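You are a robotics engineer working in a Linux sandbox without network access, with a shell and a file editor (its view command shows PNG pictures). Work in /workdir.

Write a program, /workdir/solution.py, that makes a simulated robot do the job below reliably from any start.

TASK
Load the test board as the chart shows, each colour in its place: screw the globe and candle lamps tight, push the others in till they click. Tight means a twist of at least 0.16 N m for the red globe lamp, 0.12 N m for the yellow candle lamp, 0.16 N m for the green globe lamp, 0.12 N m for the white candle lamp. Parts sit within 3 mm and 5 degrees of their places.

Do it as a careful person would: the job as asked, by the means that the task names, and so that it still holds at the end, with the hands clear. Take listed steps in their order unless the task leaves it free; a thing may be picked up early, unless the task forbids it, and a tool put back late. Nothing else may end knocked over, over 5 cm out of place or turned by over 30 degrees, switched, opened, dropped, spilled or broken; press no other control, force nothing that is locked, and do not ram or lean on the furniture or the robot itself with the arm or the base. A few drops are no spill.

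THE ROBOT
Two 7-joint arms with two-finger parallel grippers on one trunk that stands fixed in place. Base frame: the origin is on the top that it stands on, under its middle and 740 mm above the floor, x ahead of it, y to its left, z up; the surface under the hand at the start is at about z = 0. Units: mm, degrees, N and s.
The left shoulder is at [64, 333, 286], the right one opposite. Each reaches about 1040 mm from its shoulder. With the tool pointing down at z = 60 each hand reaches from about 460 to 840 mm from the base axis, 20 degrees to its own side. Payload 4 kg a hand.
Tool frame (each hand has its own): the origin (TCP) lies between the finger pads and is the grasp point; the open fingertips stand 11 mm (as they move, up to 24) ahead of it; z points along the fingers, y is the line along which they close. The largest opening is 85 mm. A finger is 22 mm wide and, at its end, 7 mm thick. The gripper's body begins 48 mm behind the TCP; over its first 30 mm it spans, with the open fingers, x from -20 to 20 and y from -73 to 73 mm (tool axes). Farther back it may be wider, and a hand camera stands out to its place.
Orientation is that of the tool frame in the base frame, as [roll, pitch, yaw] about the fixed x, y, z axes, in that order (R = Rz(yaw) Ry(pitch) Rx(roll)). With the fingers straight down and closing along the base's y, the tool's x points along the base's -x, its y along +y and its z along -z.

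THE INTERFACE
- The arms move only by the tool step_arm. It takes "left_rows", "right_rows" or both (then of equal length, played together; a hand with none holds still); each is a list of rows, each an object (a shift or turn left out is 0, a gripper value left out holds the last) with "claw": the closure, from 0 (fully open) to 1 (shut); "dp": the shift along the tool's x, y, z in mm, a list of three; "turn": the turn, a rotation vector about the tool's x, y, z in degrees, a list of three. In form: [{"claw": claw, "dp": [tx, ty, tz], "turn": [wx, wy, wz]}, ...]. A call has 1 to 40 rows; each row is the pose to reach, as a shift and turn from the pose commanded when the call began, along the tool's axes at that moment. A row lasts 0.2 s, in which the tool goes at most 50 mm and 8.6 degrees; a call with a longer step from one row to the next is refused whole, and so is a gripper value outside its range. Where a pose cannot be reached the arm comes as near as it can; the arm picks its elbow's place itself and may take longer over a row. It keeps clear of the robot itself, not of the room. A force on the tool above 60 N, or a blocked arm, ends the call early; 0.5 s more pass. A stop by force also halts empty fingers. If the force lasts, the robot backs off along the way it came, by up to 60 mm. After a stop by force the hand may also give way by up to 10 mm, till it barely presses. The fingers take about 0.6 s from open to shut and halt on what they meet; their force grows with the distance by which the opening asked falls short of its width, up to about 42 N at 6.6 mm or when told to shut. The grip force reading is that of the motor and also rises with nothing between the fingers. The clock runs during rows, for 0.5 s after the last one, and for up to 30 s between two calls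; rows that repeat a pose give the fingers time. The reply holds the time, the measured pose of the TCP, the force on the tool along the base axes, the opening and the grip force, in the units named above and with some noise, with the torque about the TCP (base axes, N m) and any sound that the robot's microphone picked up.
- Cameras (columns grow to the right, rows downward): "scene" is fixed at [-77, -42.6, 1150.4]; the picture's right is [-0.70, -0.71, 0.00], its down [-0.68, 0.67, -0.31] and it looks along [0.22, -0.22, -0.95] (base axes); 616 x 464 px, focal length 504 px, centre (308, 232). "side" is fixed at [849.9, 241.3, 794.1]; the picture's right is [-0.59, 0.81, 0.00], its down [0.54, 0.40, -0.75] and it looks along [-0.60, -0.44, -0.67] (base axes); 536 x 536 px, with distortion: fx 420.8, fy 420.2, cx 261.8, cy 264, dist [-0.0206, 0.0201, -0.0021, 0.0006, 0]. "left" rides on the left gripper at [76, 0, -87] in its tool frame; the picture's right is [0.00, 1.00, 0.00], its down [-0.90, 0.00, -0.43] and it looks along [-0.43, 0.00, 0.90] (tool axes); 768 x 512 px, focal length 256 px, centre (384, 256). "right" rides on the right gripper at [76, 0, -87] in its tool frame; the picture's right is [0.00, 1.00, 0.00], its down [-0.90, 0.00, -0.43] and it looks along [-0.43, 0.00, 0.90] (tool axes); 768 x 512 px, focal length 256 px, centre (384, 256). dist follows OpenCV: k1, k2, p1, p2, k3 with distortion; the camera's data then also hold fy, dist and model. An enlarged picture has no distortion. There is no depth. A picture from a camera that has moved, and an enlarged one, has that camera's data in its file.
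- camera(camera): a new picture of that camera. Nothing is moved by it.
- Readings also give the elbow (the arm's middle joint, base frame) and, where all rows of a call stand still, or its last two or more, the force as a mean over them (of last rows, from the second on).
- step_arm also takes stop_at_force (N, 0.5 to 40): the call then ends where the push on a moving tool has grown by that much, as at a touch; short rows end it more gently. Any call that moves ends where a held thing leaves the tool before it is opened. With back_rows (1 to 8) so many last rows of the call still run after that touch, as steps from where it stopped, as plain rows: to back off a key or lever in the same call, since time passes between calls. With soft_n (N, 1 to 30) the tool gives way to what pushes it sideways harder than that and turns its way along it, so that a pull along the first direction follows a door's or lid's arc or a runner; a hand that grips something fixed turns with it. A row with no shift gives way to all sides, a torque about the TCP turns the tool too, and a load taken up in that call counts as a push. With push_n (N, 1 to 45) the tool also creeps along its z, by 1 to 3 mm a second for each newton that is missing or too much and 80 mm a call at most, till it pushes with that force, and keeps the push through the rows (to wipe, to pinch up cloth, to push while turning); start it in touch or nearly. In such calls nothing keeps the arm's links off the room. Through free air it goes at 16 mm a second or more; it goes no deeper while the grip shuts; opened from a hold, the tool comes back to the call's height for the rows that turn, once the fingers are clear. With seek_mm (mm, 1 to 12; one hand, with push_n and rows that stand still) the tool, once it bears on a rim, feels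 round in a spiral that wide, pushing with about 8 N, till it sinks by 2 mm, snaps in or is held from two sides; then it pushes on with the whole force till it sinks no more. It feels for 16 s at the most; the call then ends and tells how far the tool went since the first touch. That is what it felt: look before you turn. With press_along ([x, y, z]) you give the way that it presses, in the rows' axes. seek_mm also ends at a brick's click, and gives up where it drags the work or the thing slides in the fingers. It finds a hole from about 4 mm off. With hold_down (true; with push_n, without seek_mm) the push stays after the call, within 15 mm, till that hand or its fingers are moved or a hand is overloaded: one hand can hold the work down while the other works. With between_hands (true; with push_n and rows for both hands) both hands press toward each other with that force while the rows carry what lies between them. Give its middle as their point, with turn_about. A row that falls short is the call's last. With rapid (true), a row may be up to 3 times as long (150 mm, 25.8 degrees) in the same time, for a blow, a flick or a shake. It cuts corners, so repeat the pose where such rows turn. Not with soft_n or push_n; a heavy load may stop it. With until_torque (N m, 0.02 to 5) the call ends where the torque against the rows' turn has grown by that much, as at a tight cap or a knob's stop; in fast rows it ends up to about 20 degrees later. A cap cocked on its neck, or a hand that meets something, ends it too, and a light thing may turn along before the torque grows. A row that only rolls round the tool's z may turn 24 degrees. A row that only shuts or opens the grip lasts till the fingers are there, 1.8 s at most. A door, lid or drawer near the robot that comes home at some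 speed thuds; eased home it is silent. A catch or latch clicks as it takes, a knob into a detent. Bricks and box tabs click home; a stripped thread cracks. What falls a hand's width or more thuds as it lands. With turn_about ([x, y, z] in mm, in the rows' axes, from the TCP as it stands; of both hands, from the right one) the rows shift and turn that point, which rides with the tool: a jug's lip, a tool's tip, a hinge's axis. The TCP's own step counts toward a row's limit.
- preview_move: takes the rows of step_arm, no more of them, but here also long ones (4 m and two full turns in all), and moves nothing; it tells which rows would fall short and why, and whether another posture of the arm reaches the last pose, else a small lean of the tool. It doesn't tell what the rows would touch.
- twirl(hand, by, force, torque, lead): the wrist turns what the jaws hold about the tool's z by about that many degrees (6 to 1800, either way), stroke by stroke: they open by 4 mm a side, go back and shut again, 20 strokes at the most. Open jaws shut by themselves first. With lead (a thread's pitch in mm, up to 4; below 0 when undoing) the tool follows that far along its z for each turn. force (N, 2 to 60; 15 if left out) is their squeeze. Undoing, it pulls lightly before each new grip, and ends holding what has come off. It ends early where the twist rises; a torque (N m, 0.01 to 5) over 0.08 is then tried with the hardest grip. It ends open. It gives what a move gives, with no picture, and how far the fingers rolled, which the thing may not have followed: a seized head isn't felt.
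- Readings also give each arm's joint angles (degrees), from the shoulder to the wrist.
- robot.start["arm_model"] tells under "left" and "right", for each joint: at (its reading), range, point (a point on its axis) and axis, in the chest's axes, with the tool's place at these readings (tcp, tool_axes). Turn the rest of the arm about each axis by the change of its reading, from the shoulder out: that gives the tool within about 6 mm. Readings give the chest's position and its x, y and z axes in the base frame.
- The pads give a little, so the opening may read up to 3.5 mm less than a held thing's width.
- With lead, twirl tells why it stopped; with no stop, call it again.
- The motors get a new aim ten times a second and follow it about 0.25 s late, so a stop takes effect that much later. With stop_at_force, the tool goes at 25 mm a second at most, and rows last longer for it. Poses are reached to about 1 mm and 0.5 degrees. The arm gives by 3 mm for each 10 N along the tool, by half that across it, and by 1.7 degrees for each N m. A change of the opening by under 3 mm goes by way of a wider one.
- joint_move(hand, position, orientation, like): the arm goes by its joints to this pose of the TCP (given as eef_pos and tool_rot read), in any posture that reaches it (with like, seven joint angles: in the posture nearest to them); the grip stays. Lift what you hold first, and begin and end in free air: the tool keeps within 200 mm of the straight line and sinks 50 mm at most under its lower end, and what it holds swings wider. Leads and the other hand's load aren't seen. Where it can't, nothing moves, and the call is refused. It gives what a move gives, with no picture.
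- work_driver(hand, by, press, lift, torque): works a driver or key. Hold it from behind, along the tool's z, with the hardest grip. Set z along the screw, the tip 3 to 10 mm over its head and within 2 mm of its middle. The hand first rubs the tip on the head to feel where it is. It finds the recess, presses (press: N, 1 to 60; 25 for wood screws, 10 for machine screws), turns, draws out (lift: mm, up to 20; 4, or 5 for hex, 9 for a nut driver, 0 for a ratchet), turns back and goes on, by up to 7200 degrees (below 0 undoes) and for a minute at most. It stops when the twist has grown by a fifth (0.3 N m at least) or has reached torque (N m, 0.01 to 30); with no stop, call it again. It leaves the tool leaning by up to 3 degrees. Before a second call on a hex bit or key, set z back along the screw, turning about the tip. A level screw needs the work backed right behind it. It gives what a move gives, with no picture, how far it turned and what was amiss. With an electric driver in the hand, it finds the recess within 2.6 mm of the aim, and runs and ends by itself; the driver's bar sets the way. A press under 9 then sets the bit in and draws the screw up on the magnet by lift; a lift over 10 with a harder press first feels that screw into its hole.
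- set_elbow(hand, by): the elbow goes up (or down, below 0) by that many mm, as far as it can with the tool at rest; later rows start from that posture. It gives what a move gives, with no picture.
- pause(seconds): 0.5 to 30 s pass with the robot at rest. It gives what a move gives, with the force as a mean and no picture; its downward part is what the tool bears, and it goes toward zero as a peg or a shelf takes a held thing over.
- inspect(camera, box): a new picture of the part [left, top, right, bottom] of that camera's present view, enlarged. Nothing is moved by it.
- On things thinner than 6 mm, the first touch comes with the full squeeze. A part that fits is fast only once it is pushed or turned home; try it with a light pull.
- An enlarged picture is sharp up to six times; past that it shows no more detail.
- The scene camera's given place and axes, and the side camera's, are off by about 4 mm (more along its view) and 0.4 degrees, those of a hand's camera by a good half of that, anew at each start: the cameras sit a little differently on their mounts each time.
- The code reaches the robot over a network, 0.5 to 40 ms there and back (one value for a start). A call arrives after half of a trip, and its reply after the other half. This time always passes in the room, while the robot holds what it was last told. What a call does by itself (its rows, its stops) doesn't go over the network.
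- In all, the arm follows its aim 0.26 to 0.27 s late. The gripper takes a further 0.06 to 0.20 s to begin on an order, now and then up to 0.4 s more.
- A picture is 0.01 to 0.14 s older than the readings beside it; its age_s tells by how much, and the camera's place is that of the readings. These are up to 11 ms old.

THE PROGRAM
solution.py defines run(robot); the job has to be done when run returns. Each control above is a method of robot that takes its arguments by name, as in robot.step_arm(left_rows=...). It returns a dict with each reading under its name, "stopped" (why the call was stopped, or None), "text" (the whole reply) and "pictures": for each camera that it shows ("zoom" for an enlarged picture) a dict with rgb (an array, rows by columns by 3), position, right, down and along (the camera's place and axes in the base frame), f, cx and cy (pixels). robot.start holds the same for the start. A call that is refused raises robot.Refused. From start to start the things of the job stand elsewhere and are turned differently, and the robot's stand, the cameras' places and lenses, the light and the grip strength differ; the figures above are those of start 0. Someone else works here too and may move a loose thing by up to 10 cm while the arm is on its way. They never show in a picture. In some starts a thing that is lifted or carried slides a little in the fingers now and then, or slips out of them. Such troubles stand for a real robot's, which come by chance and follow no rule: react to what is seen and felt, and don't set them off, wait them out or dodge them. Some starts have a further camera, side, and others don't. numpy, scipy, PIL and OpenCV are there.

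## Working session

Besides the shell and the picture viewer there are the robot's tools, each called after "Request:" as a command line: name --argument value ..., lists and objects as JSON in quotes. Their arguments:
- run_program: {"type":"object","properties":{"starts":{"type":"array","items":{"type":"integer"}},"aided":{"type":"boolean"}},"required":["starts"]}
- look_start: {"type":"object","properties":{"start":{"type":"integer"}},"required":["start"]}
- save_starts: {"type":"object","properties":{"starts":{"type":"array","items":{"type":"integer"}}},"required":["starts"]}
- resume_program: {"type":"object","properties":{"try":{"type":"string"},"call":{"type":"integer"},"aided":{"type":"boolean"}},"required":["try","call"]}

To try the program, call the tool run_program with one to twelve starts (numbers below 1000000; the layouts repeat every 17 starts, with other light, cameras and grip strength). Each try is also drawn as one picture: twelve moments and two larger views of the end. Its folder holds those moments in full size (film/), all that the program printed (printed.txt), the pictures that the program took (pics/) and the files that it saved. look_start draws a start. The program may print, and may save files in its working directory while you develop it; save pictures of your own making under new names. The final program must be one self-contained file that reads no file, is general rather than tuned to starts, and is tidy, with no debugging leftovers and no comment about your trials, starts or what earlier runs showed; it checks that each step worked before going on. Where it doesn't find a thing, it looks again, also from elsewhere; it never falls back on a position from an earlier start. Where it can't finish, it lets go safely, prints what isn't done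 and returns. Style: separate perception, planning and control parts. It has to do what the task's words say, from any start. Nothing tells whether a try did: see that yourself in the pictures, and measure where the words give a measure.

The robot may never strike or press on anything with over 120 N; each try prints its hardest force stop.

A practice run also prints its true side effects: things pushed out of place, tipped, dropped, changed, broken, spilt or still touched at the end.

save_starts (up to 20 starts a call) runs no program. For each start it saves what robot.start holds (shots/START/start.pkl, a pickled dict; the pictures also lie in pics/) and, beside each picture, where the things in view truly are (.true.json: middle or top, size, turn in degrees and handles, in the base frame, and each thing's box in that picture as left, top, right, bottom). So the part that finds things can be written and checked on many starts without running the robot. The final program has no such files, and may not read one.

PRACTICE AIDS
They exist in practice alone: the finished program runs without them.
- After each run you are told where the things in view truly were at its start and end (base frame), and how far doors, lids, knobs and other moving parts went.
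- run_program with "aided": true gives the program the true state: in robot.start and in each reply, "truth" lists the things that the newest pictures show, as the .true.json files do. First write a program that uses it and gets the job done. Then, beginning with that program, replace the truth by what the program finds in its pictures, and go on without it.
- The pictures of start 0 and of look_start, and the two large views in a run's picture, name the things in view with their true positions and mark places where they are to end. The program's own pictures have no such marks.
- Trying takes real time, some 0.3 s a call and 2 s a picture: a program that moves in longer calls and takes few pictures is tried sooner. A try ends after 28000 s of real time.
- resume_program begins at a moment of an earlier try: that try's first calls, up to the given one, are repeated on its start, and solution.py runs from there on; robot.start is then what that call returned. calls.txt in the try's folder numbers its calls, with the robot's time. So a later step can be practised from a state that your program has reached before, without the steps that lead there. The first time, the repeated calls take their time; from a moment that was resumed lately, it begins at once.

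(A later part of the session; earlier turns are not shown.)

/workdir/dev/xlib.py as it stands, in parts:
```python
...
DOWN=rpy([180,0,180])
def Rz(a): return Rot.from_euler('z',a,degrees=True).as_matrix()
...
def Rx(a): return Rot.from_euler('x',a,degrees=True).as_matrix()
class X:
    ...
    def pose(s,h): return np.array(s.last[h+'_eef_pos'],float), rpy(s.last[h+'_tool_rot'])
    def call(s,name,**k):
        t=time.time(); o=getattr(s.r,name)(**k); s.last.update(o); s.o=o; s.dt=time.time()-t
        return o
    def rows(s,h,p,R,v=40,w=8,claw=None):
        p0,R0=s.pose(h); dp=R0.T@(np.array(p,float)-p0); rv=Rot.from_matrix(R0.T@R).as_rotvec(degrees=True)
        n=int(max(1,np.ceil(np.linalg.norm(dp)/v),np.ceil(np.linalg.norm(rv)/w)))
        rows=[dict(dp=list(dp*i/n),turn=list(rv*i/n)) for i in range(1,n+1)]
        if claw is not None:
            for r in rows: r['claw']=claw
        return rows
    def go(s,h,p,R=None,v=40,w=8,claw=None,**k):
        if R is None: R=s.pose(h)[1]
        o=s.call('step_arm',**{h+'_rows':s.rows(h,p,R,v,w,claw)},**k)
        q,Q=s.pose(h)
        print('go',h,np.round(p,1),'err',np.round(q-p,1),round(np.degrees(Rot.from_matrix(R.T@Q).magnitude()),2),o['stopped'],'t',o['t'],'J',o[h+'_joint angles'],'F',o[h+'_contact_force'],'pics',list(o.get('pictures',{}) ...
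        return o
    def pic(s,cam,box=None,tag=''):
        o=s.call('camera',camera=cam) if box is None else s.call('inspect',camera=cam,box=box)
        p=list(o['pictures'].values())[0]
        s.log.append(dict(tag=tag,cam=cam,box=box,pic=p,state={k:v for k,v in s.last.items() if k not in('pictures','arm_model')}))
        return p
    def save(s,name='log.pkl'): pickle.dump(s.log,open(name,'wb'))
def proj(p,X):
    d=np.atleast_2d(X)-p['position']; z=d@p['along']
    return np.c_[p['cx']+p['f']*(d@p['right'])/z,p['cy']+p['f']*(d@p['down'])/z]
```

View /workdir/runs/002_start0/pics/003_zoom.png

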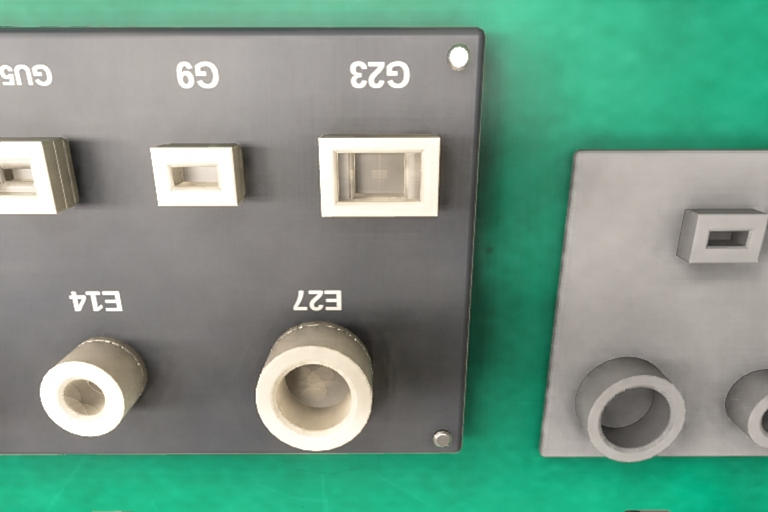

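View /workdir/runs/002_start0/film.png

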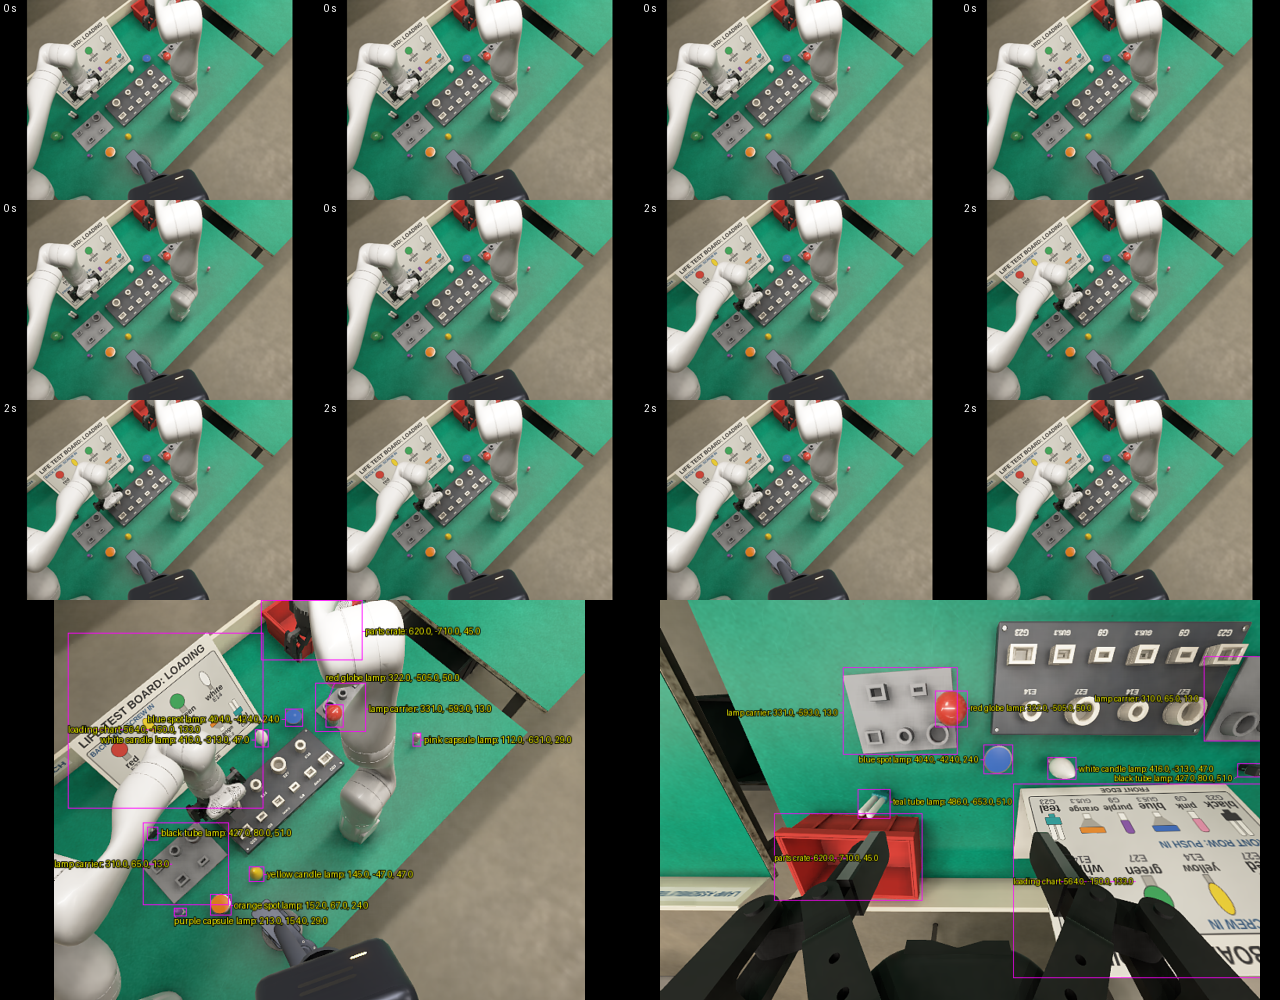

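Request:
save_starts --starts '[17,18,20,21,34,35,1000,5003,77777]'

```text
shots/17: start.pkl, pics/000_scene.true.json, pics/000_right.true.json, pics/000_left.true.json, pics/000_side.true.json
shots/18: start.pkl, pics/000_scene.true.json, pics/000_right.true.json, pics/000_left.true.json, pics/000_side.true.json
shots/20: start.pkl, pics/000_scene.true.json, pics/000_right.true.json, pics/000_left.true.json, pics/000_side.true.json
shots/21: start.pkl, pics/000_scene.true.json, pics/000_right.true.json, pics/000_left.true.json, pics/000_side.true.json
shots/34: start.pkl, pics/000_scene.true.json, pics/000_right.true.json, pics/000_left.true.json, pics/000_side.true.json
shots/35: start.pkl, pics/000_scene.true.json, pics/000_right.true.json, pics/000_left.true.json, pics/000_side.true.json
shots/1000: start.pkl, pics/000_scene.true.json, pics/000_right.true.json, pics/000_left.true.json, pics/000_side.true.json
shots/5003: start.pkl, pics/000_scene.true.json, pics/000_right.true.json, pics/000_left.true.json, pics/000_side.true.json
shots/77777: start.pkl, pics/000_scene.true.json, pics/000_right.true.json, pics/000_left.true.json, pics/000_side.true.json
```

```bash
cd /workdir; python3 - <<'E'
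import json,pickle,numpy as np
for s in [17,18,20,21,34,35,1000,5003,77777]:
    a=json.load(open(f'shots/{s}/pics/000_scene.true.json'))['things']; b=json.load(open(f'shots/{s%17}/pics/000_scene.true.json'))['things']
    d=pickle.load(open(f'shots/{s}/start.pkl','rb'));e=pickle.load(open(f'shots/{s%17}/start.pkl','rb'))
    A={t['name']:t for t in a};B={t['name']:t for t in b}
    print(s,s%17,[ (k,A[k]['centre'],B[k]['centre']) for k in A if k in B and A[k]['centre']!=B[k]['centre'] and 'carrier' not in k],list(d['pictures']),d['left_eef_pos'],e['left_eef_pos'],d['pictures']['scene']['position'],e['pictures']['scene']['position'],d['pictures']['left']['f'])
E
cat dev/xlib.py > solution.py; cat >> solution.py <<'E'
def zoom(x,h,P,k,tag):
    p=x.pic(h,tag=tag+'_full') if tag.startswith('F') else None
    pos,R=x.pose(h)
    cam=dict(position=pos+R@[76,0,-87],right=R@[0,1,0],down=R@[-.9026,0,-.4304],along=R@[-.4304,0,.9026],f=256,cx=384,cy=256)
    u,v=proj(cam,np.array(P,float))[0]; w=384/k; hh=256/k
    u=np.clip(u,w,768-w); v=np.clip(v,hh,512-hh)
    return x.pic(h,[int(u-w),int(v-hh),int(u+w),int(v+hh)],tag)
def run(robot):
    x=X(robot)
    # board views from left hand
    for i,(p,R) in enumerate([([300,-100,200],DOWN),([340,-160,170],DOWN),([340,-320,170],DOWN),([280,-250,170],Rz(-60)@DOWN),([280,-200,170],Rz(60)@DOWN)]):
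        if i==2: x.go('right',[390,-650,312],DOWN)
        x.go('left',p,R); x.call('pause',seconds=0.5); x.pic('left',tag=f'board{i}')
        for P in ([300,-130,30],[300,-250,30],[300,-370,30]):
            if abs(P[1]-p[1])<130: zoom(x,'left',P,2.5,f'boardz{i}')
    x.go('left',[280,-50,220],DOWN)
    for n,P in dict(orange=[152,67,24],purple=[213,154,29],green=[398,207,44],black=[427,80,51],yellow=[145,-47,47]).items():
        for j,(off,R) in enumerate([([-40,0,140],DOWN),([0,-130,135],Rz(20)@DOWN)]):
            p=np.array([P[0],P[1],0])+off
            if n in('orange','yellow'): p=np.array([P[0]+130,P[1]+(0 if j==0 else -100),135]); R=DOWN
            if n=='purple' and j==0: p=np.array([P[0]+150,P[1],135])
            if n=='black' and j==1: p[0]-=60
            if n=='green' and j==1: p=np.array([P[0]-20,P[1]+120,135])
            x.go('left',[p[0],p[1],160],R); x.go('left',p,R); x.call('pause',seconds=0.5)
            zoom(x,'left',P,3.5,n+str(j))
            x.go('left',[p[0],p[1],160],R)
    x.save()
E
```

```text
17 0 [('teal tube lamp', [486.0, -654.0, 51.0], [486.0, -653.0, 51.0])] ['scene', 'right', 'left', 'side'] [376.1, -10.0, 266.2] [371.4, -59.6, 258.2] [ 410.1 -159.6 1171.4] [ -77.   -42.6 1150.4] 256.0
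18 1 [] ['scene', 'right', 'left', 'side'] [376.0, -10.4, 262.7] [369.1, -72.3, 351.2] [-131.1   50.1 1121.3] [-3.7200e+01 -4.0000e-01  1.1607e+03] 256.0
20 3 [('white candle lamp', [143.0, -239.0, 47.0], [142.0, -239.0, 47.0])] ['scene', 'right', 'left', 'side'] [489.2, 392.5, 305.7] [462.9, 284.6, 316.1] [-226.5 -188.6 1417.5] [   3.2  180.1 1146.4] 256.0
21 4 [('yellow candle lamp', [358.0, 310.0, 47.0], [358.0, 309.0, 47.0]), ('white candle lamp', [192.0, -461.0, 18.0], [191.0, -461.0, 18.0]), ('black tube lamp', [417.0, -54.0, 51.0], [417.0, -55.0, 51.0])] ['scene', 'right', 'left', 'side'] [542.2, -33.2, 344.6] [376.3, -1.1, 267.9] [-137.1 -280.2 1103.8] [-157.3 -244.8 1476.1] 256.0
34 0 [('teal tube lamp', [486.0, -654.0, 51.0], [486.0, -653.0, 51.0])] ['scene', 'right', 'left', 'side'] [450.9, -90.5, 243.8] [371.4, -59.6, 258.2] [ -44.5 -129.1 1170. ] [ -77.   -42.6 1150.4] 256.0
35 1 [] ['scene', 'right', 'left', 'side'] [373.5, -46.0, 250.0] [369.1, -72.3, 351.2] [   2.1 -168.1 1544. ] [-3.7200e+01 -4.0000e-01  1.1607e+03] 256.0
1000 14 [('blue spot lamp', [279.0, -345.0, 24.0], [278.0, -345.0, 24.0]), ('purple capsule lamp', [431.0, 347.0, 29.0], [431.0, 346.0, 29.0]), ('yellow candle lamp', [450.0, 596.0, 47.0], [451.0, 596.0, 47.0])] ['scene', 'right', 'left', 'side'] [368.7, 274.8, 343.1] [474.0, 410.2, 261.5] [   6.5  -77.2 1147.1] [ -37.8   11.5 1153. ] 256.0
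5003 5 [] ['scene', 'right', 'left', 'side'] [520.5, 393.6, 251.9] [376.2, 265.0, 333.4] [  18.   -36.5 1081.7] [-154.9  -27.8 1402.4] 256.0
77777 2 [('green globe lamp', [547.0, 222.0, 44.0], [547.0, 221.0, 44.0]), ('loading chart', [559.0, -63.0, 133.0], [559.0, -64.0, 133.0])] ['scene', 'right', 'left', 'side'] [543.3, 14.4, 304.0] [375.6, -19.7, 242.6] [ -93.7 -165.8 1054.3] [ -26.6 -293.8 1059.7] 256.0
```

Request:
run_program --starts '[0]'

```text
start 0: the program ran to its end; ended at 60 s after 77 calls; force stops 0; side effects: none; picture: runs/004_start0/film.png
truly, at the start (base frame, mm): blue spot lamp middle [404.0, -424.0, 24.0], turned -48.0 degrees; orange spot lamp middle [152.0, 67.0, 24.0], turned 104.0 degrees; pink capsule lamp middle [112.0, -631.0, 29.0], turned 102.0 degrees; purple capsule lamp middle [213.0, 154.0, 29.0], turned 55.0 degrees; red globe lamp middle [322.0, -505.0, 50.0], turned -112.0 degrees; yellow candle lamp middle [145.0, -47.0, 47.0], turned 106.0 degrees; green globe lamp middle [398.0, 207.0, 44.0], turned -127.0 degrees; white candle lamp middle [416.0, -313.0, 47.0], turned -49.0 degrees; black tube lamp middle [427.0, 80.0, 51.0], turned -82.0 degrees; teal tube lamp middle [486.0, -653.0, 51.0], turned 72.0 degrees; loading chart middle [564.0, -150.0, 133.0], turned -88.0 degrees; lamp carrier middle [310.0, 65.0, 13.0], turned -90.0 degrees; lamp carrier middle [331.0, -593.0, 13.0], turned -86.0 degrees; parts crate middle [620.0, -710.0, 45.0], turned -92.0 degrees
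truly, at the end (base frame, mm): blue spot lamp middle [404.0, -424.0, 24.0], turned -48.0 degrees; orange spot lamp middle [152.0, 67.0, 24.0], turned 104.0 degrees; pink capsule lamp middle [112.0, -631.0, 29.0], turned 102.0 degrees; purple capsule lamp middle [213.0, 154.0, 29.0], turned 55.0 degrees; red globe lamp middle [322.0, -505.0, 50.0], turned -112.0 degrees; yellow candle lamp middle [145.0, -47.0, 47.0], turned 106.0 degrees; green globe lamp middle [398.0, 207.0, 44.0], turned -127.0 degrees; white candle lamp middle [416.0, -313.0, 47.0], turned -49.0 degrees; black tube lamp middle [427.0, 80.0, 51.0], turned -82.0 degrees; teal tube lamp middle [486.0, -653.0, 51.0], turned 72.0 degrees; lamp carrier middle [310.0, 65.0, 13.0], turned -90.0 degrees; loading chart middle [564.0, -150.0, 133.0], turned -88.0 degrees; lamp carrier middle [331.0, -593.0, 13.0], turned -86.0 degrees; parts crate middle [620.0, -710.0, 45.0], turned -92.0 degrees
.57
go left [358 207 160] err [-0.4  0.3 -0.7] 0.28 None t 37.9 J [34.8, 14.0, 15.4, 122.1, -5.5, 44.4, 163.9] F [-0.3, 0.6, 0.0] pics [] 1.36
go left [358 207 140] err [ 0.1 -0.2 -0.1] 0.25 None t 38.7 J [34.3, 16.4, 14.7, 123.7, -6.1, 40.4, 164.3] F [-0.5, -0.4, 0.0] pics [] 0.61
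go left [358 207 160] err [0.4 0.4 0.6] 0.33 None t 40.5 J [34.4, 13.9, 14.7, 121.9, -4.9, 44.6, 163.6] F [0.2, -0.4, -0.3] pics [] 0.78
go left [378 327 160] err [-1.2  0.1 -0.5] 0.3 None t 41.9 J [21.0, 14.0, 25.0, 123.0, -8.3, 44.8, 169.1] F [0.0, -0.3, 0.2] pics [] 0.9
go left [378 327 135] err [ 0.   0.2 -0.1] 0.36 None t 42.6 J [19.1, 17.3, 23.4, 124.9, -10.7, 39.9, 171.9] F [-0.1, -0.1, 0.3] pics [] 0.55
go left [378 327 160] err [-0.4 -1.1 -0.4] 0.37 None t 44.5 J [20.9, 13.8, 24.2, 123.2, -7.7, 44.2, 168.1] F [0.3, 1.0, 0.0] pics [] 0.58
go left [387  80 160] err [ 1.4  0.7 -1.2] 0.3 None t 46.5 J [45.0, 24.0, 11.0, 106.1, -6.0, 50.4, 148.7] F [0.6, 0.6, -1.0] pics [] 1.24
go left [387  80 140] err [0.  0.5 0.5] 0.33 None t 47.2 J [44.9, 25.6, 10.4, 107.9, -5.9, 47.0, 148.8] F [-0.2, 0.4, -0.8] pics [] 1.01
go left [387  80 160] err [ 0.5 -0.4  0.1] 0.35 None t 49.0 J [44.5, 23.9, 10.3, 106.1, -5.8, 50.6, 148.4] F [0.1, -0.2, -0.4] pics [] 0.59
go left [367 -50 160] err [-0.9  0.1 -0.3] 0.33 None t 50.4 J [60.6, 32.7, 14.7, 91.0, -9.0, 57.8, 116.9] F [0.6, -0.5, -0.1] pics [] 0.82
go left [367 -50 135] err [-0.2 -0.1  0.6] 0.24 None t 51.1 J [59.6, 34.4, 13.6, 93.0, -9.7, 53.7, 117.6] F [0.2, 1.4, -0.5] pics [] 0.53
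go left [367 -50 160] err [-0.5  0.   0.4] 0.32 None t 52.9 J [61.0, 32.4, 15.6, 91.5, -9.9, 57.2, 117.6] F [0.6, 0.7, 0.4] pics [] 0.76
go left [275 -47 160] err [-0.9 -0.2 -1.1] 0.32 None t 54.0 J [66.3, 26.2, 8.4, 102.2, -4.6, 51.8, 124.4] F [-0.1, -0.6, 0.0] pics [] 1.01
go left [275 -47 135] err [ 1.1  0.2 -0.4] 0.58 None t 54.8 J [66.6, 28.9, 9.6, 103.3, -6.2, 48.8, 125.6] F [0.2, -0.7, -0.2] pics [] 0.74
go left [275 -47 160] err [-0.1 -0.1  0.3] 0.32 None t 56.6 J [66.9, 26.2, 9.5, 102.1, -5.3, 52.1, 124.6] F [0.1, 0.4, 0.7] pics [] 0.68
go left [ 275 -147  160] err [ 0.3 -0.1 -0.6] 0.17 None t 57.7 J [71.2, 36.5, 9.3, 83.3, -6.2, 60.7, 119.4] F [-0.5, 0.2, -0.7] pics [] 0.92
go left [ 275 -147  135] err [ 0.2 -0.4  0.1] 0.17 None t 58.4 J [70.8, 38.2, 8.6, 85.3, -6.3, 56.9, 119.5] F [0.6, 0.2, 0.5] pics [] 1.01
go left [ 275 -147  160] err [-0.1 -0.3  0.6] 0.17 None t 60.2 J [70.7, 36.3, 8.4, 83.4, -5.7, 60.6, 119.0] F [0.0, 0.0, -0.3] pics [] 0.93
```

```bash
cd /workdir; cat > dev/vw.py <<'E'
import pickle,numpy as np,cv2,sys
def sheet(ims,fn,cols=3,w=None,labels=None):
    out=[]
    for i,im in enumerate(ims):
        im=np.ascontiguousarray(im)
        if im.ndim==2: im=cv2.cvtColor(im,cv2.COLOR_GRAY2RGB)
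        if w: im=cv2.resize(im,(w,int(w*im.shape[0]/im.shape[1])),interpolation=cv2.INTER_AREA)
        else: im=im.copy()
        if labels: cv2.putText(im,str(labels[i]),(5,18),0,0.6,(255,255,0),2)
        out.append(im)
    H=max(i.shape[0] for i in out);W=max(i.shape[1] for i in out)
    out=[np.pad(i,((0,H-i.shape[0]),(0,W-i.shape[1]),(0,0))) for i in out]
    while len(out)%cols: out.append(out[0]*0)
    cv2.imwrite(fn,np.vstack([np.hstack(out[i:i+cols]) for i in range(0,len(out),cols)])[:,:,::-1])
E
python3 - <<'E'
import sys; sys.path.insert(0,'dev')
from vw import *
L=pickle.load(open('runs/004_start0/log.pkl','rb'))
print([l['tag'] for l in L])
S=[l for l in L if not l['tag'].startswith('board')]
sheet([l['pic']['rgb'] for l in S],'v/a.png',3,640,[l['tag'] for l in S])
E
```

```text
['board0', 'boardz0', 'board1', 'boardz1', 'boardz1', 'board2', 'boardz2', 'boardz2', 'board3', 'boardz3', 'boardz3', 'boardz3', 'board4', 'boardz4', 'boardz4', 'orange0', 'orange1', 'purple0', 'purple1', 'green0', 'green1', 'black0', 'black1', 'yellow0', 'yellow1']
```

View /workdir/v/a.png

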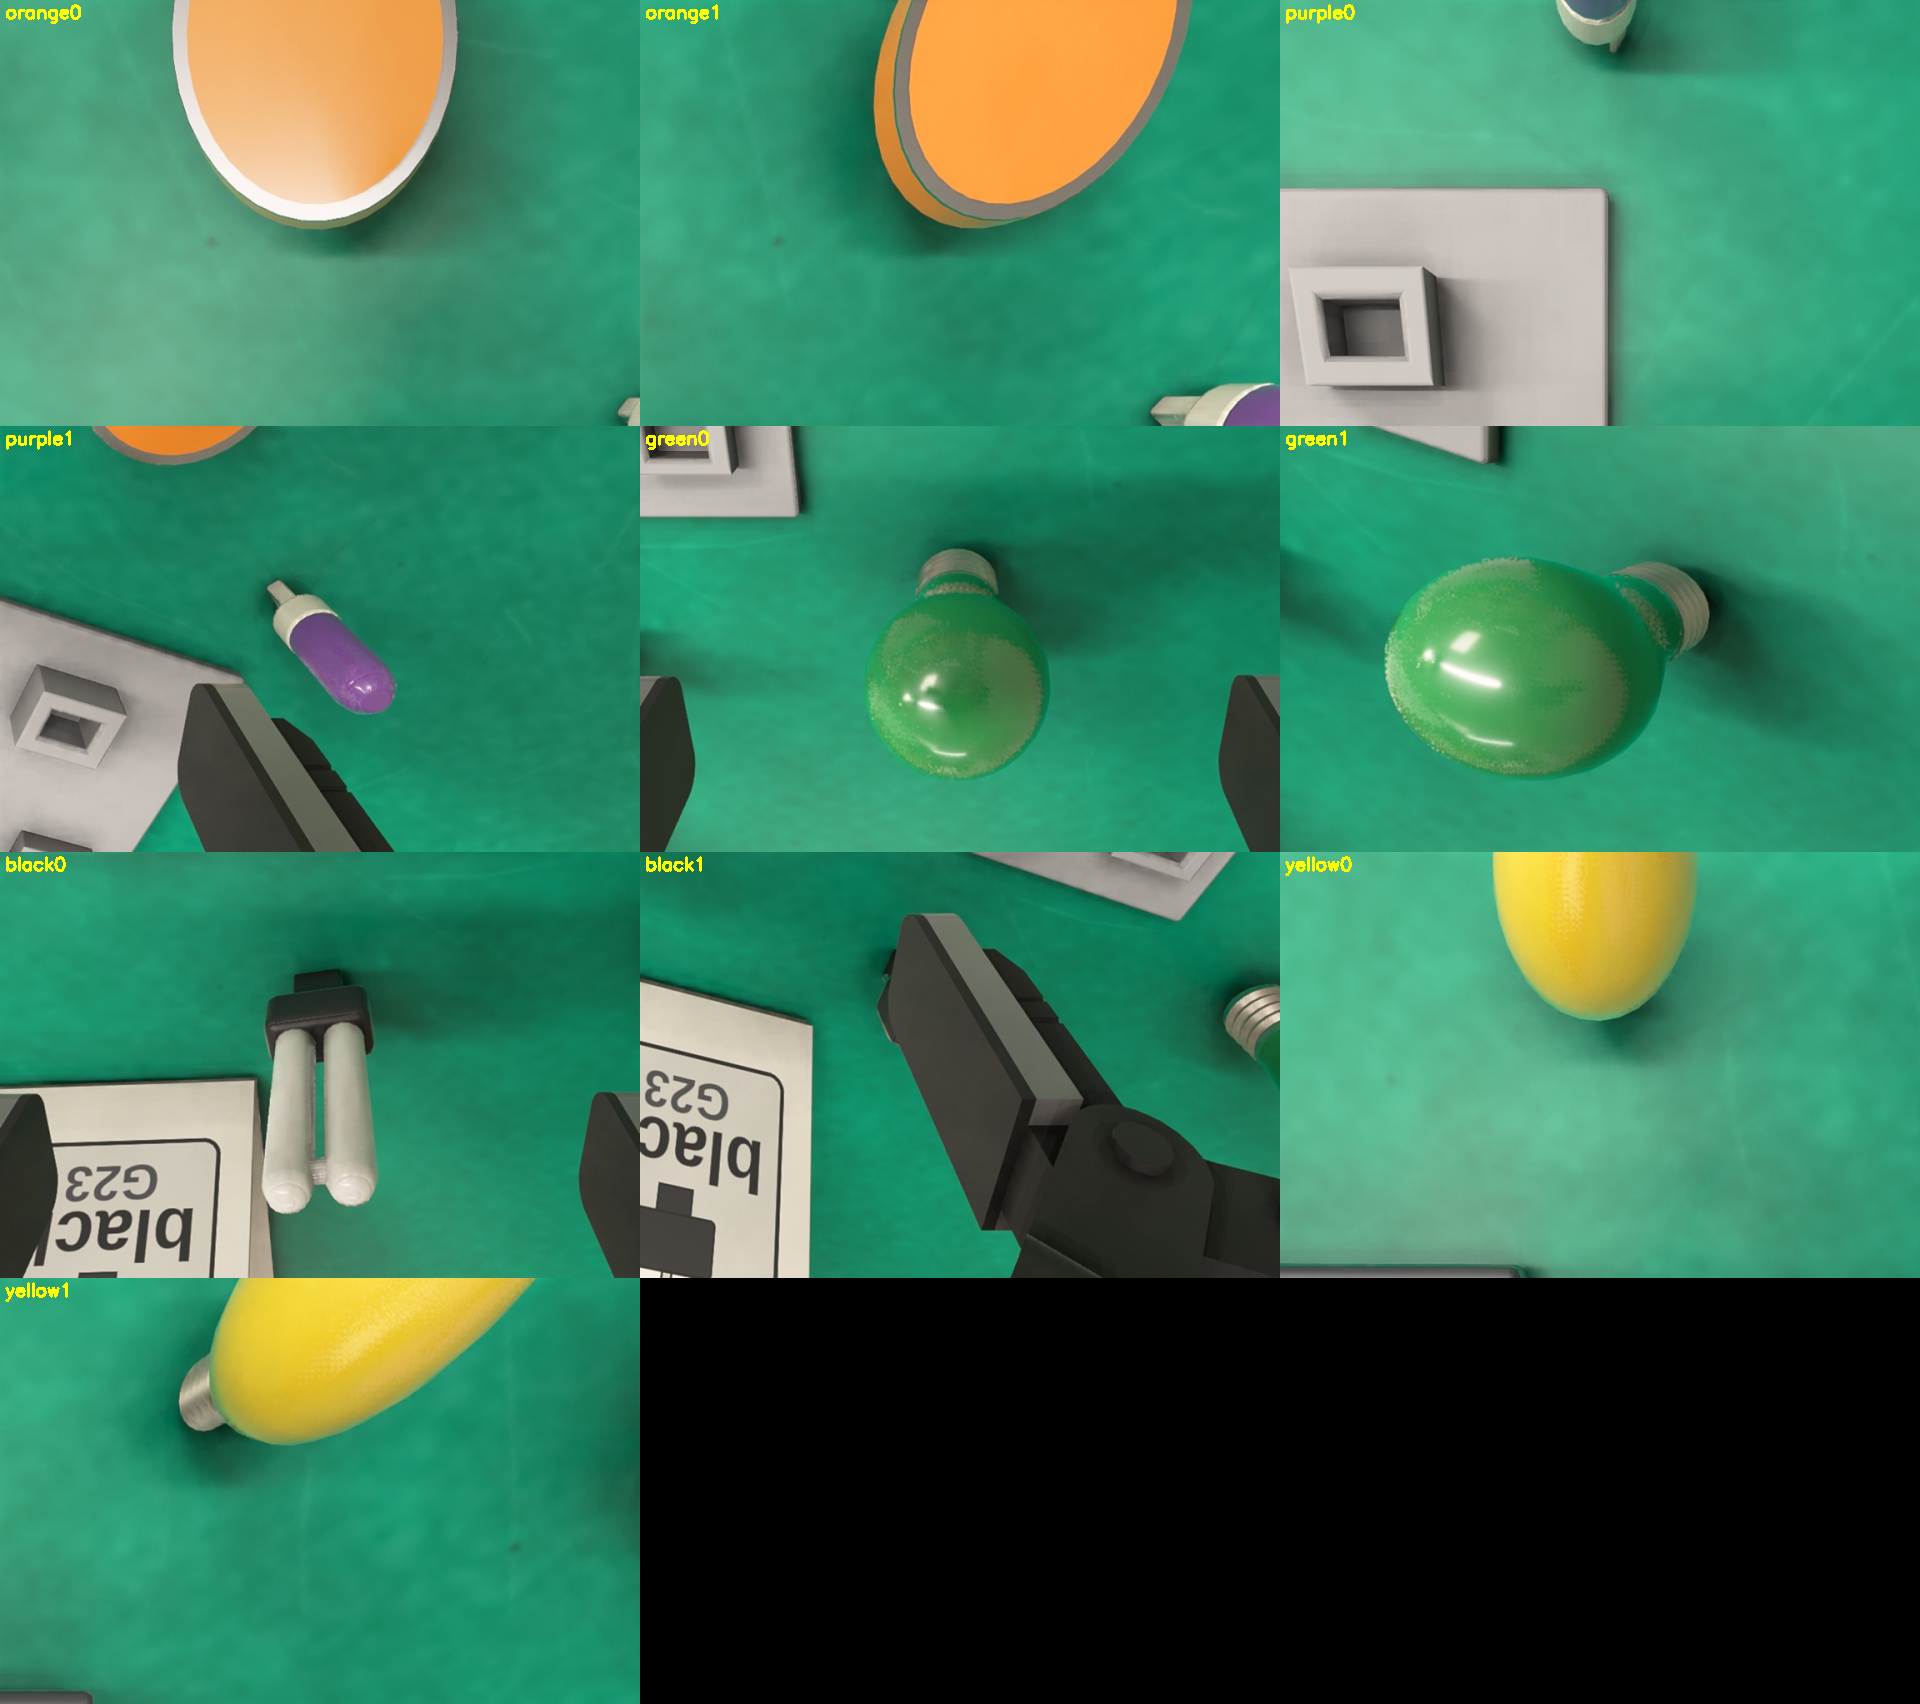

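```bash
cd /workdir; python3 - <<'E'
import sys; sys.path.insert(0,'dev')
from vw import *
L=pickle.load(open('runs/004_start0/log.pkl','rb'))
S=[l for l in L if l['tag'].startswith('board')]
sheet([S[i]['pic']['rgb'] for i in (2,3,4,7,8,10)],'v/a.png',2,None,[2,3,4,7,8,10])
for l in S: print(l['tag'],l['box'],l['pic']['f'],l['pic']['cx'],l['pic']['cy'],l['pic']['position'],l['state']['left_eef_pos'])
E
```

```text
board0 None 256.0 384.0 256.0 [222.5 -99.5 286.2] [298.5, -99.8, 199.7]
boardz0 [201, 114, 508, 319] 639.3 457.7 354.7 [222.5 -99.5 286.2] [298.5, -99.8, 199.7]
board1 None 256.0 384.0 256.0 [ 264.9 -159.5  256.3] [340.8, -160.2, 169.8]
boardz1 [265, 76, 572, 281] 639.3 297.8 449.6 [ 264.9 -159.5  256.3] [340.8, -160.2, 169.8]
boardz1 [125, 76, 433, 281] 638.2 645.8 449.2 [ 264.9 -159.4  256.3] [340.8, -160.2, 169.8]
board2 None 256.0 384.0 256.0 [ 264.  -319.4  256.8] [340.2, -320.1, 169.9]
boardz2 [311, 77, 619, 282] 638.2 182.0 446.8 [ 264.  -319.4  256.8] [340.2, -320.1, 169.9]
boardz2 [172, 77, 479, 282] 639.3 530.1 447.1 [ 264.  -319.4  256.8] [340.2, -320.1, 169.9]
board3 None 256.0 384.0 256.0 [ 242.8 -183.6  256.7] [280.8, -249.6, 170.1]
boardz3 [328, 5, 635, 210] 639.3 140.5 626.9 [ 242.8 -183.6  256.7] [280.8, -249.6, 170.1]
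boardz3 [247, 132, 554, 337] 639.3 342.8 309.7 [ 242.8 -183.6  256.7] [280.8, -249.6, 170.1]
boardz3 [190, 219, 498, 424] 638.2 483.7 92.7 [ 242.8 -183.6  256.7] [280.8, -249.6, 170.1]
board4 None 256.0 384.0 256.0 [ 241.9 -264.4  257.2] [279.7, -200.0, 170.2]
boardz4 [246, 187, 554, 392] 638.2 344.1 172.5 [ 241.9 -264.4  257.2] [279.7, -200.0, 170.2]
boardz4 [181, 86, 488, 291] 639.3 507.6 424.6 [ 241.9 -264.4  257.2] [279.7, -200.0, 170.2]
```

View /workdir/v/a.png

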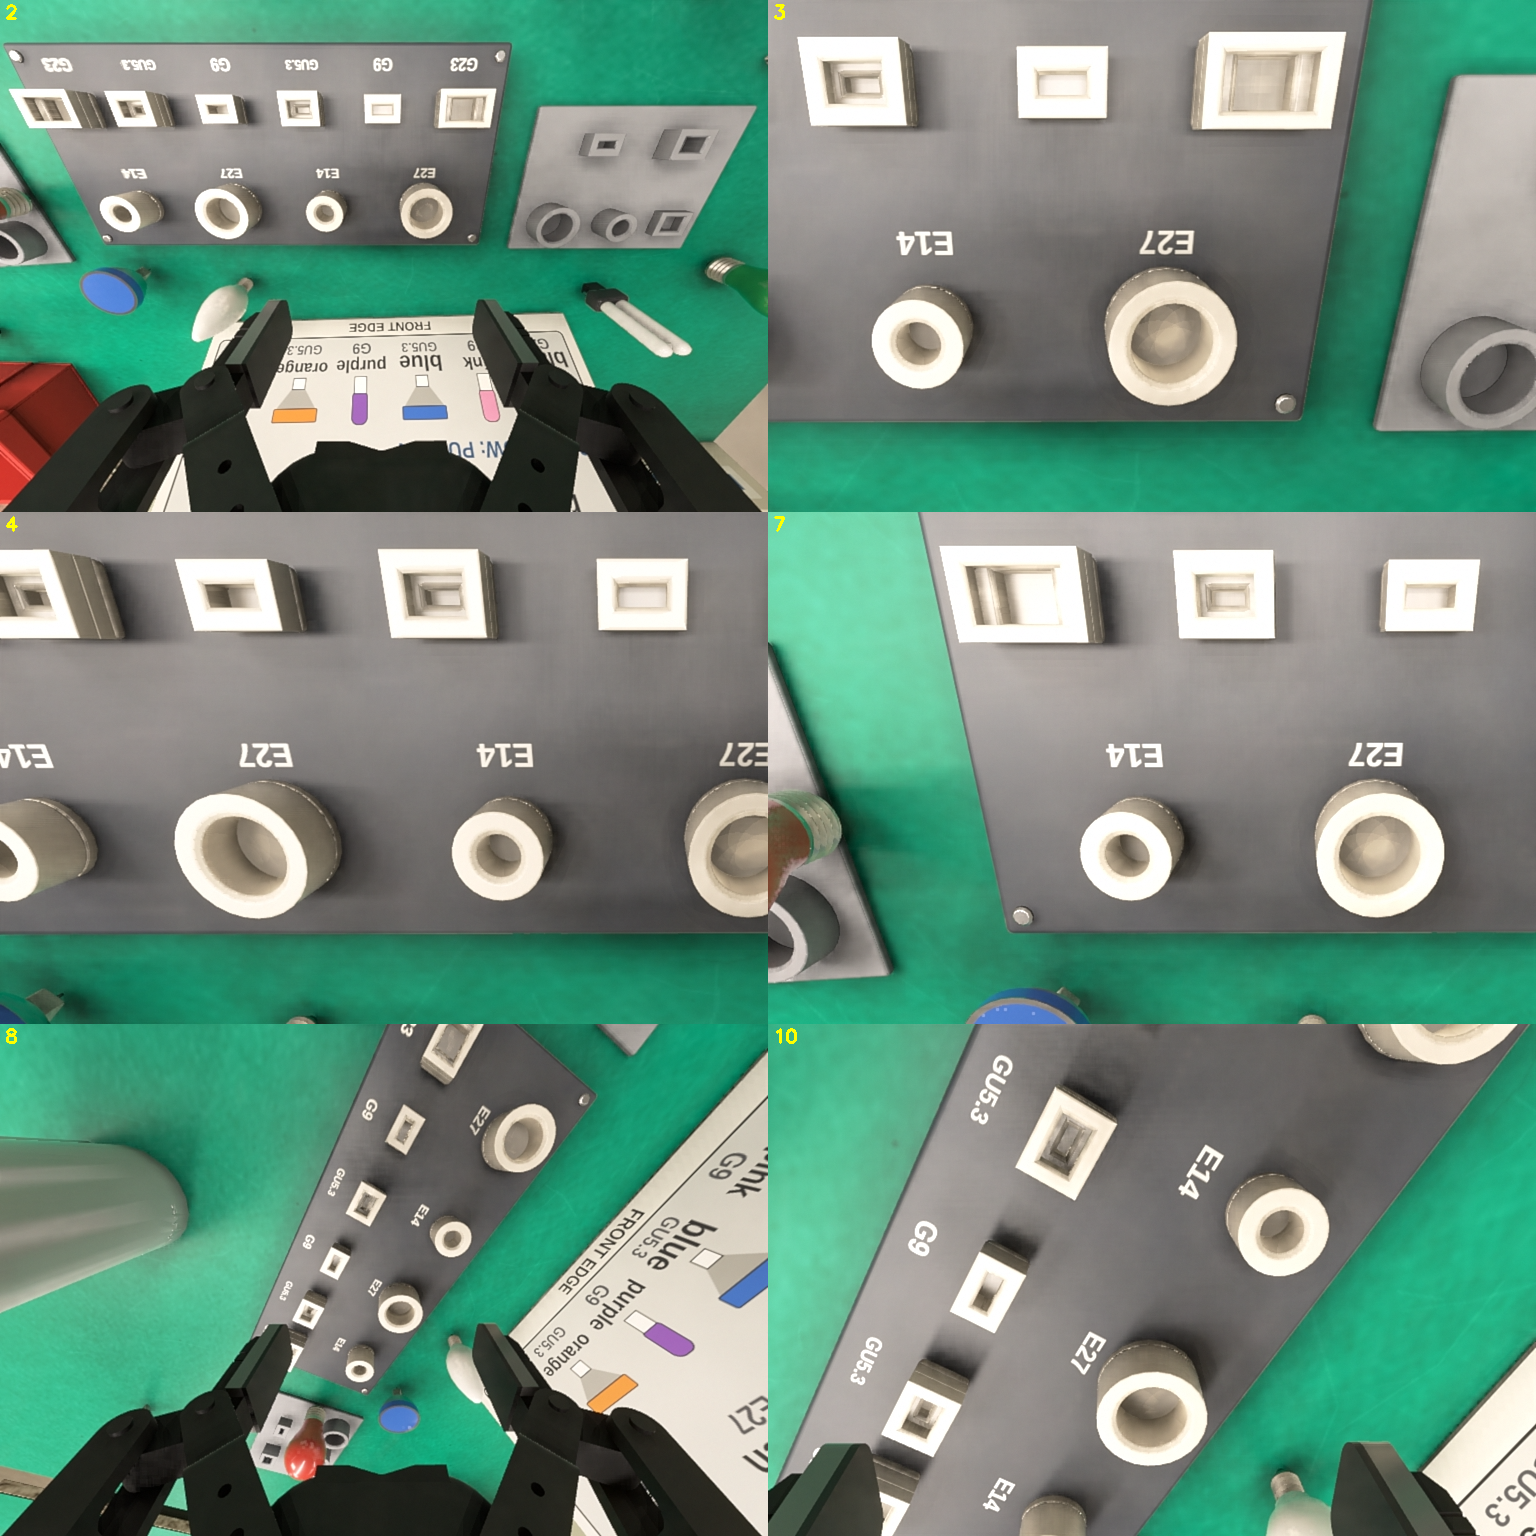

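```bash
cd /workdir; cat > dev/t1.py <<'E'
import sys; sys.path.insert(0,'dev')
from vw import *
from xlib import *
L=pickle.load(open('runs/004_start0/log.pkl','rb'))
S=[l['pic'] for l in L if l['tag'].startswith('board')]
def ray(p,u,v):
    d=p['along']+p['right']*(u-p['cx'])/p['f']+p['down']*(v-p['cy'])/p['f']; return p['position'],d/np.linalg.norm(d)
def tri(*obs):
    A=np.zeros((3,3));b=np.zeros(3)
    for i,u,v in obs:
        o,d=ray(S[i],u%768,v%512); M=np.eye(3)-np.outer(d,d);A+=M;b+=M@o
    X=np.linalg.solve(A,b); return X.round(1)
def onz(i,u,v,z):
    o,d=ray(S[i],u%768,v%512); return (o+d*(z-o[2])/d[2]).round(1)
print('purple',[tri((7,*a),(4,*b)) for a,b in zip([(1389,560),(1479,560),(1473,630),(1386,630)],[(176,560),(266,560),(277,630),(192,630)])])
print('green',tri((7,1380,855),(4,241,855)),tri((7,1380,855),(4,241,855),(10,1148,1416)))
print('yellow',tri((3,918,342),(10,1278,1230)))
print('blue',[tri((3,*a),(10,*b)) for a,b in zip([(798,37),(897,37),(903,125),(811,126)],[(1016,1167),(1061,1087),(1117,1125),(1075,1199)])])
for z in (30,34,38):
  print(z,'black',[onz(3,*a,z) for a in [(1209,33),(1346,32),(1330,128),(1201,129)]],'teal',[onz(7,*a,z) for a in [(940,546),(1078,546),(1089,642),(959,642)]])
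print('corners',[onz(2,*a,12) for a in [(4,44),(510,43),(479,245),(101,244)]])
E
python3 dev/t1.py
```

```text
purple [array([ 239.8, -293.7,   42.9]), array([ 239.8, -268. ,   43. ]), array([ 257.6, -268.1,   45.1]), array([ 257.6, -293.6,   44.3])]
green [ 323.6 -292.7   52.1] [ 323.4 -292.5   50.9]
yellow [ 324.1 -208.9   46.6]
blue [array([ 237.5, -233.9,   46.7]), array([ 238.9, -204.1,   57. ]), array([ 259.2, -206.1,   50.4]), array([ 259.3, -233.8,   46.9])]
30 black [array([ 234.7, -116.9,   30. ]), array([234.4, -76. ,  30. ]), array([260.1, -76.3,  30. ]), array([ 260.4, -117. ,   30. ])] teal [array([ 234.6, -427.3,   30. ]), array([ 234.6, -385.8,   30. ]), array([ 260.4, -386.1,   30. ]), array([ 260.4, -427.5,   30. ])]
34 black [array([ 235.2, -117.7,   34. ]), array([235. , -77.5,  34. ]), array([260.2, -77.7,  34. ]), array([ 260.4, -117.8,   34. ])] teal [array([ 235.1, -425.4,   34. ]), array([ 235.1, -384.6,   34. ]), array([ 260.5, -384.9,   34. ]), array([ 260.5, -425.6,   34. ])]
38 black [array([ 235.8, -118.5,   38. ]), array([235.5, -79. ,  38. ]), array([260.3, -79.2,  38. ]), array([ 260.5, -118.5,   38. ])] teal [array([ 235.6, -423.5,   38. ]), array([ 235.6, -383.4,   38. ]), array([ 260.6, -383.8,   38. ]), array([ 260.6, -423.7,   38. ])]
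corners [array([ 203.3, -448.3,   12. ]), array([202.8, -64.5,  12. ]), array([368.7, -61.4,  12. ]), array([ 367.8, -452.9,   12. ])]
```

```bash
cd /workdir; cat > dev/t2.py <<'E'
import sys; sys.path.insert(0,'dev')
from vw import *
from xlib import *
from scipy.optimize import least_squares
from scipy.ndimage import map_coordinates, gaussian_filter
L=pickle.load(open('runs/004_start0/log.pkl','rb'))
S=[l['pic'] for l in L if l['tag'].startswith('board')]
G=[gaussian_filter(p['rgb'].astype(float).mean(2),0.7) for p in S]
names='black pink blue purple orange teal red yellow green white'.split()
init=[[248.5,-101,48,12,19],[248.5,-160,44,9,13],[248.5,-220,47,11,14],[248.5,-280,44,9,13],[248.5,-340,47,11,14],[248.5,-400,48,12,19],[323.5,-126,51,20,20],[323.5,-209,47,14,14],[323.5,-292.5,51,20,20],[323.5,-375,47,14,14]]
def outline(k,q):
    x,y,z,a,b=q
    if k<6:
        t=np.linspace(-.8,.8,9); o=np.ones(9)
        P=np.r_[np.c_[a*o,b*t],np.c_[-a*o,b*t],np.c_[a*t,b*o],np.c_[a*t,-b*o]]
        N=np.r_[np.c_[o,0*o],np.c_[-o,0*o],np.c_[0*o,o],np.c_[0*o,-o]]
    else:
        t=np.linspace(0,2*np.pi,36,endpoint=False); N=np.c_[np.cos(t),np.sin(t)]; P=N*a
    return np.c_[P+[x,y],np.full(len(P),z)],np.c_[-N[:,1],N[:,0],np.zeros(len(P))],np.c_[N,np.zeros(len(P))]
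def pj(p,c,X):
    Rc=np.c_[p['right'],p['down'],p['along']]
    Y=(X-p['position'])@Rc-c[:3]; Y=Y@Rot.from_rotvec(c[3:],degrees=True).as_matrix()
    return np.c_[p['cx']+p['f']*Y[:,0]/Y[:,2],p['cy']+p['f']*Y[:,1]/Y[:,2]],Y[:,2]
v=np.r_[np.zeros(6),np.ravel(init)]
for it,rng in enumerate([4,3,2,1.5,1,.8,.8]):
    obs=[]
    for i,p in enumerate(S):
        for k in range(10):
            P,T,N=outline(k,v[6+5*k:11+5*k]); u,z=pj(p,v[:6],P); t=pj(p,v[:6],P+T*.1)[0]-u; nn=pj(p,v[:6],P+N*.1)[0]-u
            n=np.c_[t[:,1],-t[:,0]]; n/=np.linalg.norm(n,axis=1)[:,None]; n*=np.sign((n*nn).sum(1))[:,None]
            r=max(1.5,rng*p['f']/z.mean()); s=np.arange(-r,r+.01,.25)
            ok=(u[:,0]>r+2)&(u[:,0]<766-r)&(u[:,1]>r+2)&(u[:,1]<510-r)
            if ok.mean()<.9: continue
            Q=u[:,None]+s[None,:,None]*n[:,None]
            f=lambda Q: map_coordinates(G[i],[Q[...,1],Q[...,0]],order=1)
            g=f(Q-.5*n[:,None])-f(Q+.5*n[:,None]); j=g.argmax(1); ok&=(g.max(1)>15)&(j>0)&(j<len(s)-1)
            obs.append((i,k,ok,u+s[j][:,None]*n+0.5,n))
    def res(v):
        out=[v[:3]/20,v[3:6]/2]
        for i,k,ok,e,n in obs:
            u=pj(S[i],v[:6],outline(k,v[6+5*k:11+5*k])[0])[0]+0.5; out.append(((u-e)*n).sum(1)[ok])
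        return np.concatenate(out)
    r=least_squares(res,v,loss='soft_l1',f_scale=.5,max_nfev=8); v=r.x
    print(it,np.median(abs(r.fun)),r.fun.std(),v[:6].round(2))
for k in range(10): print(names[k],v[6+5*k:11+5*k].round(2))
ims=[]
for i in (3,7,10,13):
    im=S[i]['rgb'].copy()
    for k in range(10):
        for u in pj(S[i],v[:6],outline(k,v[6+5*k:11+5*k])[0])[0]: cv2.circle(im,tuple(np.round(u).astype(int)),1,(255,0,0),-1)
    ims.append(im)
sheet(ims,'v/a.png',2)
np.save('dev/board0.npy',v)
E
time python3 dev/t2.py
```

```text
0 0.7373649683722383 1.6003554286966706 [ 0.89  0.39 -0.2   0.08 -0.01  0.09]
1 0.3791242387048138 1.0882265466900474 [ 0.21  0.21  0.14 -0.    0.21  0.15]
2 0.2839989739067165 0.5007093028958526 [ 0.11  0.04  0.19 -0.05  0.24  0.16]
3 0.2764702169216813 0.4334255145193083 [ 0.02 -0.04  0.15 -0.07  0.26  0.16]
4 0.2553860450234965 0.39432975710739865 [ 0.04 -0.04  0.12 -0.08  0.26  0.16]
5 0.25830476973998107 0.3846490375636439 [ -0.28 -18.1   37.97  -0.11   0.28   0.19]
6 0.24978943438140153 0.38481532652262307 [ -0.28 -17.55  36.82  -0.1    0.28   0.19]
black [ 248.92 -100.24    5.56   12.05   19.08]
pink [ 248.89 -159.95    2.44    9.03   13.06]
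blue [ 248.92 -219.82    4.62   11.06   14.08]
purple [ 248.91 -279.77    1.85    9.11   13.11]
orange [ 248.92 -339.88    4.22   11.14   14.15]
teal [ 248.86 -400.05    4.38   12.13   19.23]
red [  324.69  -124.1     11.84    21.02 -3303.66]
yellow [  324.76  -207.86    10.64    15.05 -3040.08]
green [  324.86  -291.77    11.39    21.05 -8366.05]
white [ 3.248900e+02 -3.758700e+02  1.017000e+01  1.513000e+01  5.400048e+04]
real	1m1.513s
user	1m2.579s
sys	0m0.360s
```

```bash
cd /workdir; cat >> dev/xlib.py <<'E'
def zoom(x,h,P,k,tag):
    pos,R=x.pose(h)
    cam=dict(position=pos+R@[76,0,-87],right=R@[0,1,0],down=R@[-.9026,0,-.4304],along=R@[-.4304,0,.9026],f=256,cx=384,cy=256)
    u,v=proj(cam,np.array(P,float))[0]; w=384/k; hh=256/k
    u=np.clip(u,w,768-w); v=np.clip(v,hh,512-hh)
    return x.pic(h,[int(u-w),int(v-hh),int(u+w),int(v+hh)],tag)
def show(x,h,tag=''):
    o=x.last
    print(tag,'t',o['t'],'p',o[h+'_eef_pos'],o[h+'_tool_rot'],'w',o[h+'_width'],'g',o[h+'_grasp_force'],'F',o[h+'_contact_force'],'T',o[h+'_torque'],'stop',x.o['stopped'],{k:v for k,v in x.o.items() if not k.startswith(('left_','right_','chest','truth','pictures','text','left joints','right joints')) and k not in('t','stopped')},round(x.dt,1))
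def claw(x,h,c,n=1): 
    x.call('step_arm',**{h+'_rows':[dict(claw=c)]*n}); show(x,h,'claw%.2f'%c)
E
cat dev/xlib.py > solution.py; cat >> solution.py <<'E'
def run(robot):
    x=X(robot)
    x.go('right',[380,-400,250],Rz(90)@DOWN)
    x.go('right',[350,-260,200],Rx(45)@Rz(90)@DOWN)
    H=np.array([350,-100,215.])
    x.go('left',H,Rz(90)@DOWN)
    for c in (0,.2,.4,.6,.8,1):
        claw(x,'left',c); zoom(x,'right',H+[0,0,50],2.6,f'grip{c}')
    x.pic('left',tag='own_shut')
    claw(x,'left',0)
    x.pic('right',tag='wide90')
    x.go('left',H,DOWN); zoom(x,'right',H+[0,0,60],2,'gripside'); x.pic('right',tag='wide0')
    for n,P,yaw,zg,c in [('green',[398,207],0,62,.15),('black',[427,80],98-90,88,.4),('purple',[213,154],55,48,.5),('orange',[152,67],14,46,.15),('yellow',[145,-47],0,62,.3)]:
        R=Rz(yaw)@DOWN
        x.go('left',[P[0],P[1],215],R,claw=c); x.go('left',[P[0],P[1],zg+20],R); x.go('left',[P[0],P[1],zg],R,v=10)
        x.go('left',[P[0],P[1],zg],R)
        zoom(x,'left',[P[0],P[1],zg-15],3,n+'_pre')
        claw(x,'left',1)
        x.go('left',[P[0],P[1],215],R); show(x,'left','lifted')
        zoom(x,'left',[P[0],P[1],200],3,n+'_own')
        for a in (0,90):
            x.go('left',H,Rz(a)@DOWN); x.call('pause',seconds=.5); zoom(x,'right',H-[0,0,zg-47 if zg>50 else 20],4.5,f'{n}_{a}')
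        x.go('left',[P[0],P[1],215],R); x.go('left',[P[0],P[1],zg+8],R)
        x.call('step_arm',left_rows=x.rows('left',[P[0],P[1],zg-4],R,v=1.5),stop_at_force=2); show(x,'left','down')
        claw(x,'left',c); x.go('left',[P[0],P[1],215],R)
    x.save()
E
```

```text
(no output)
```

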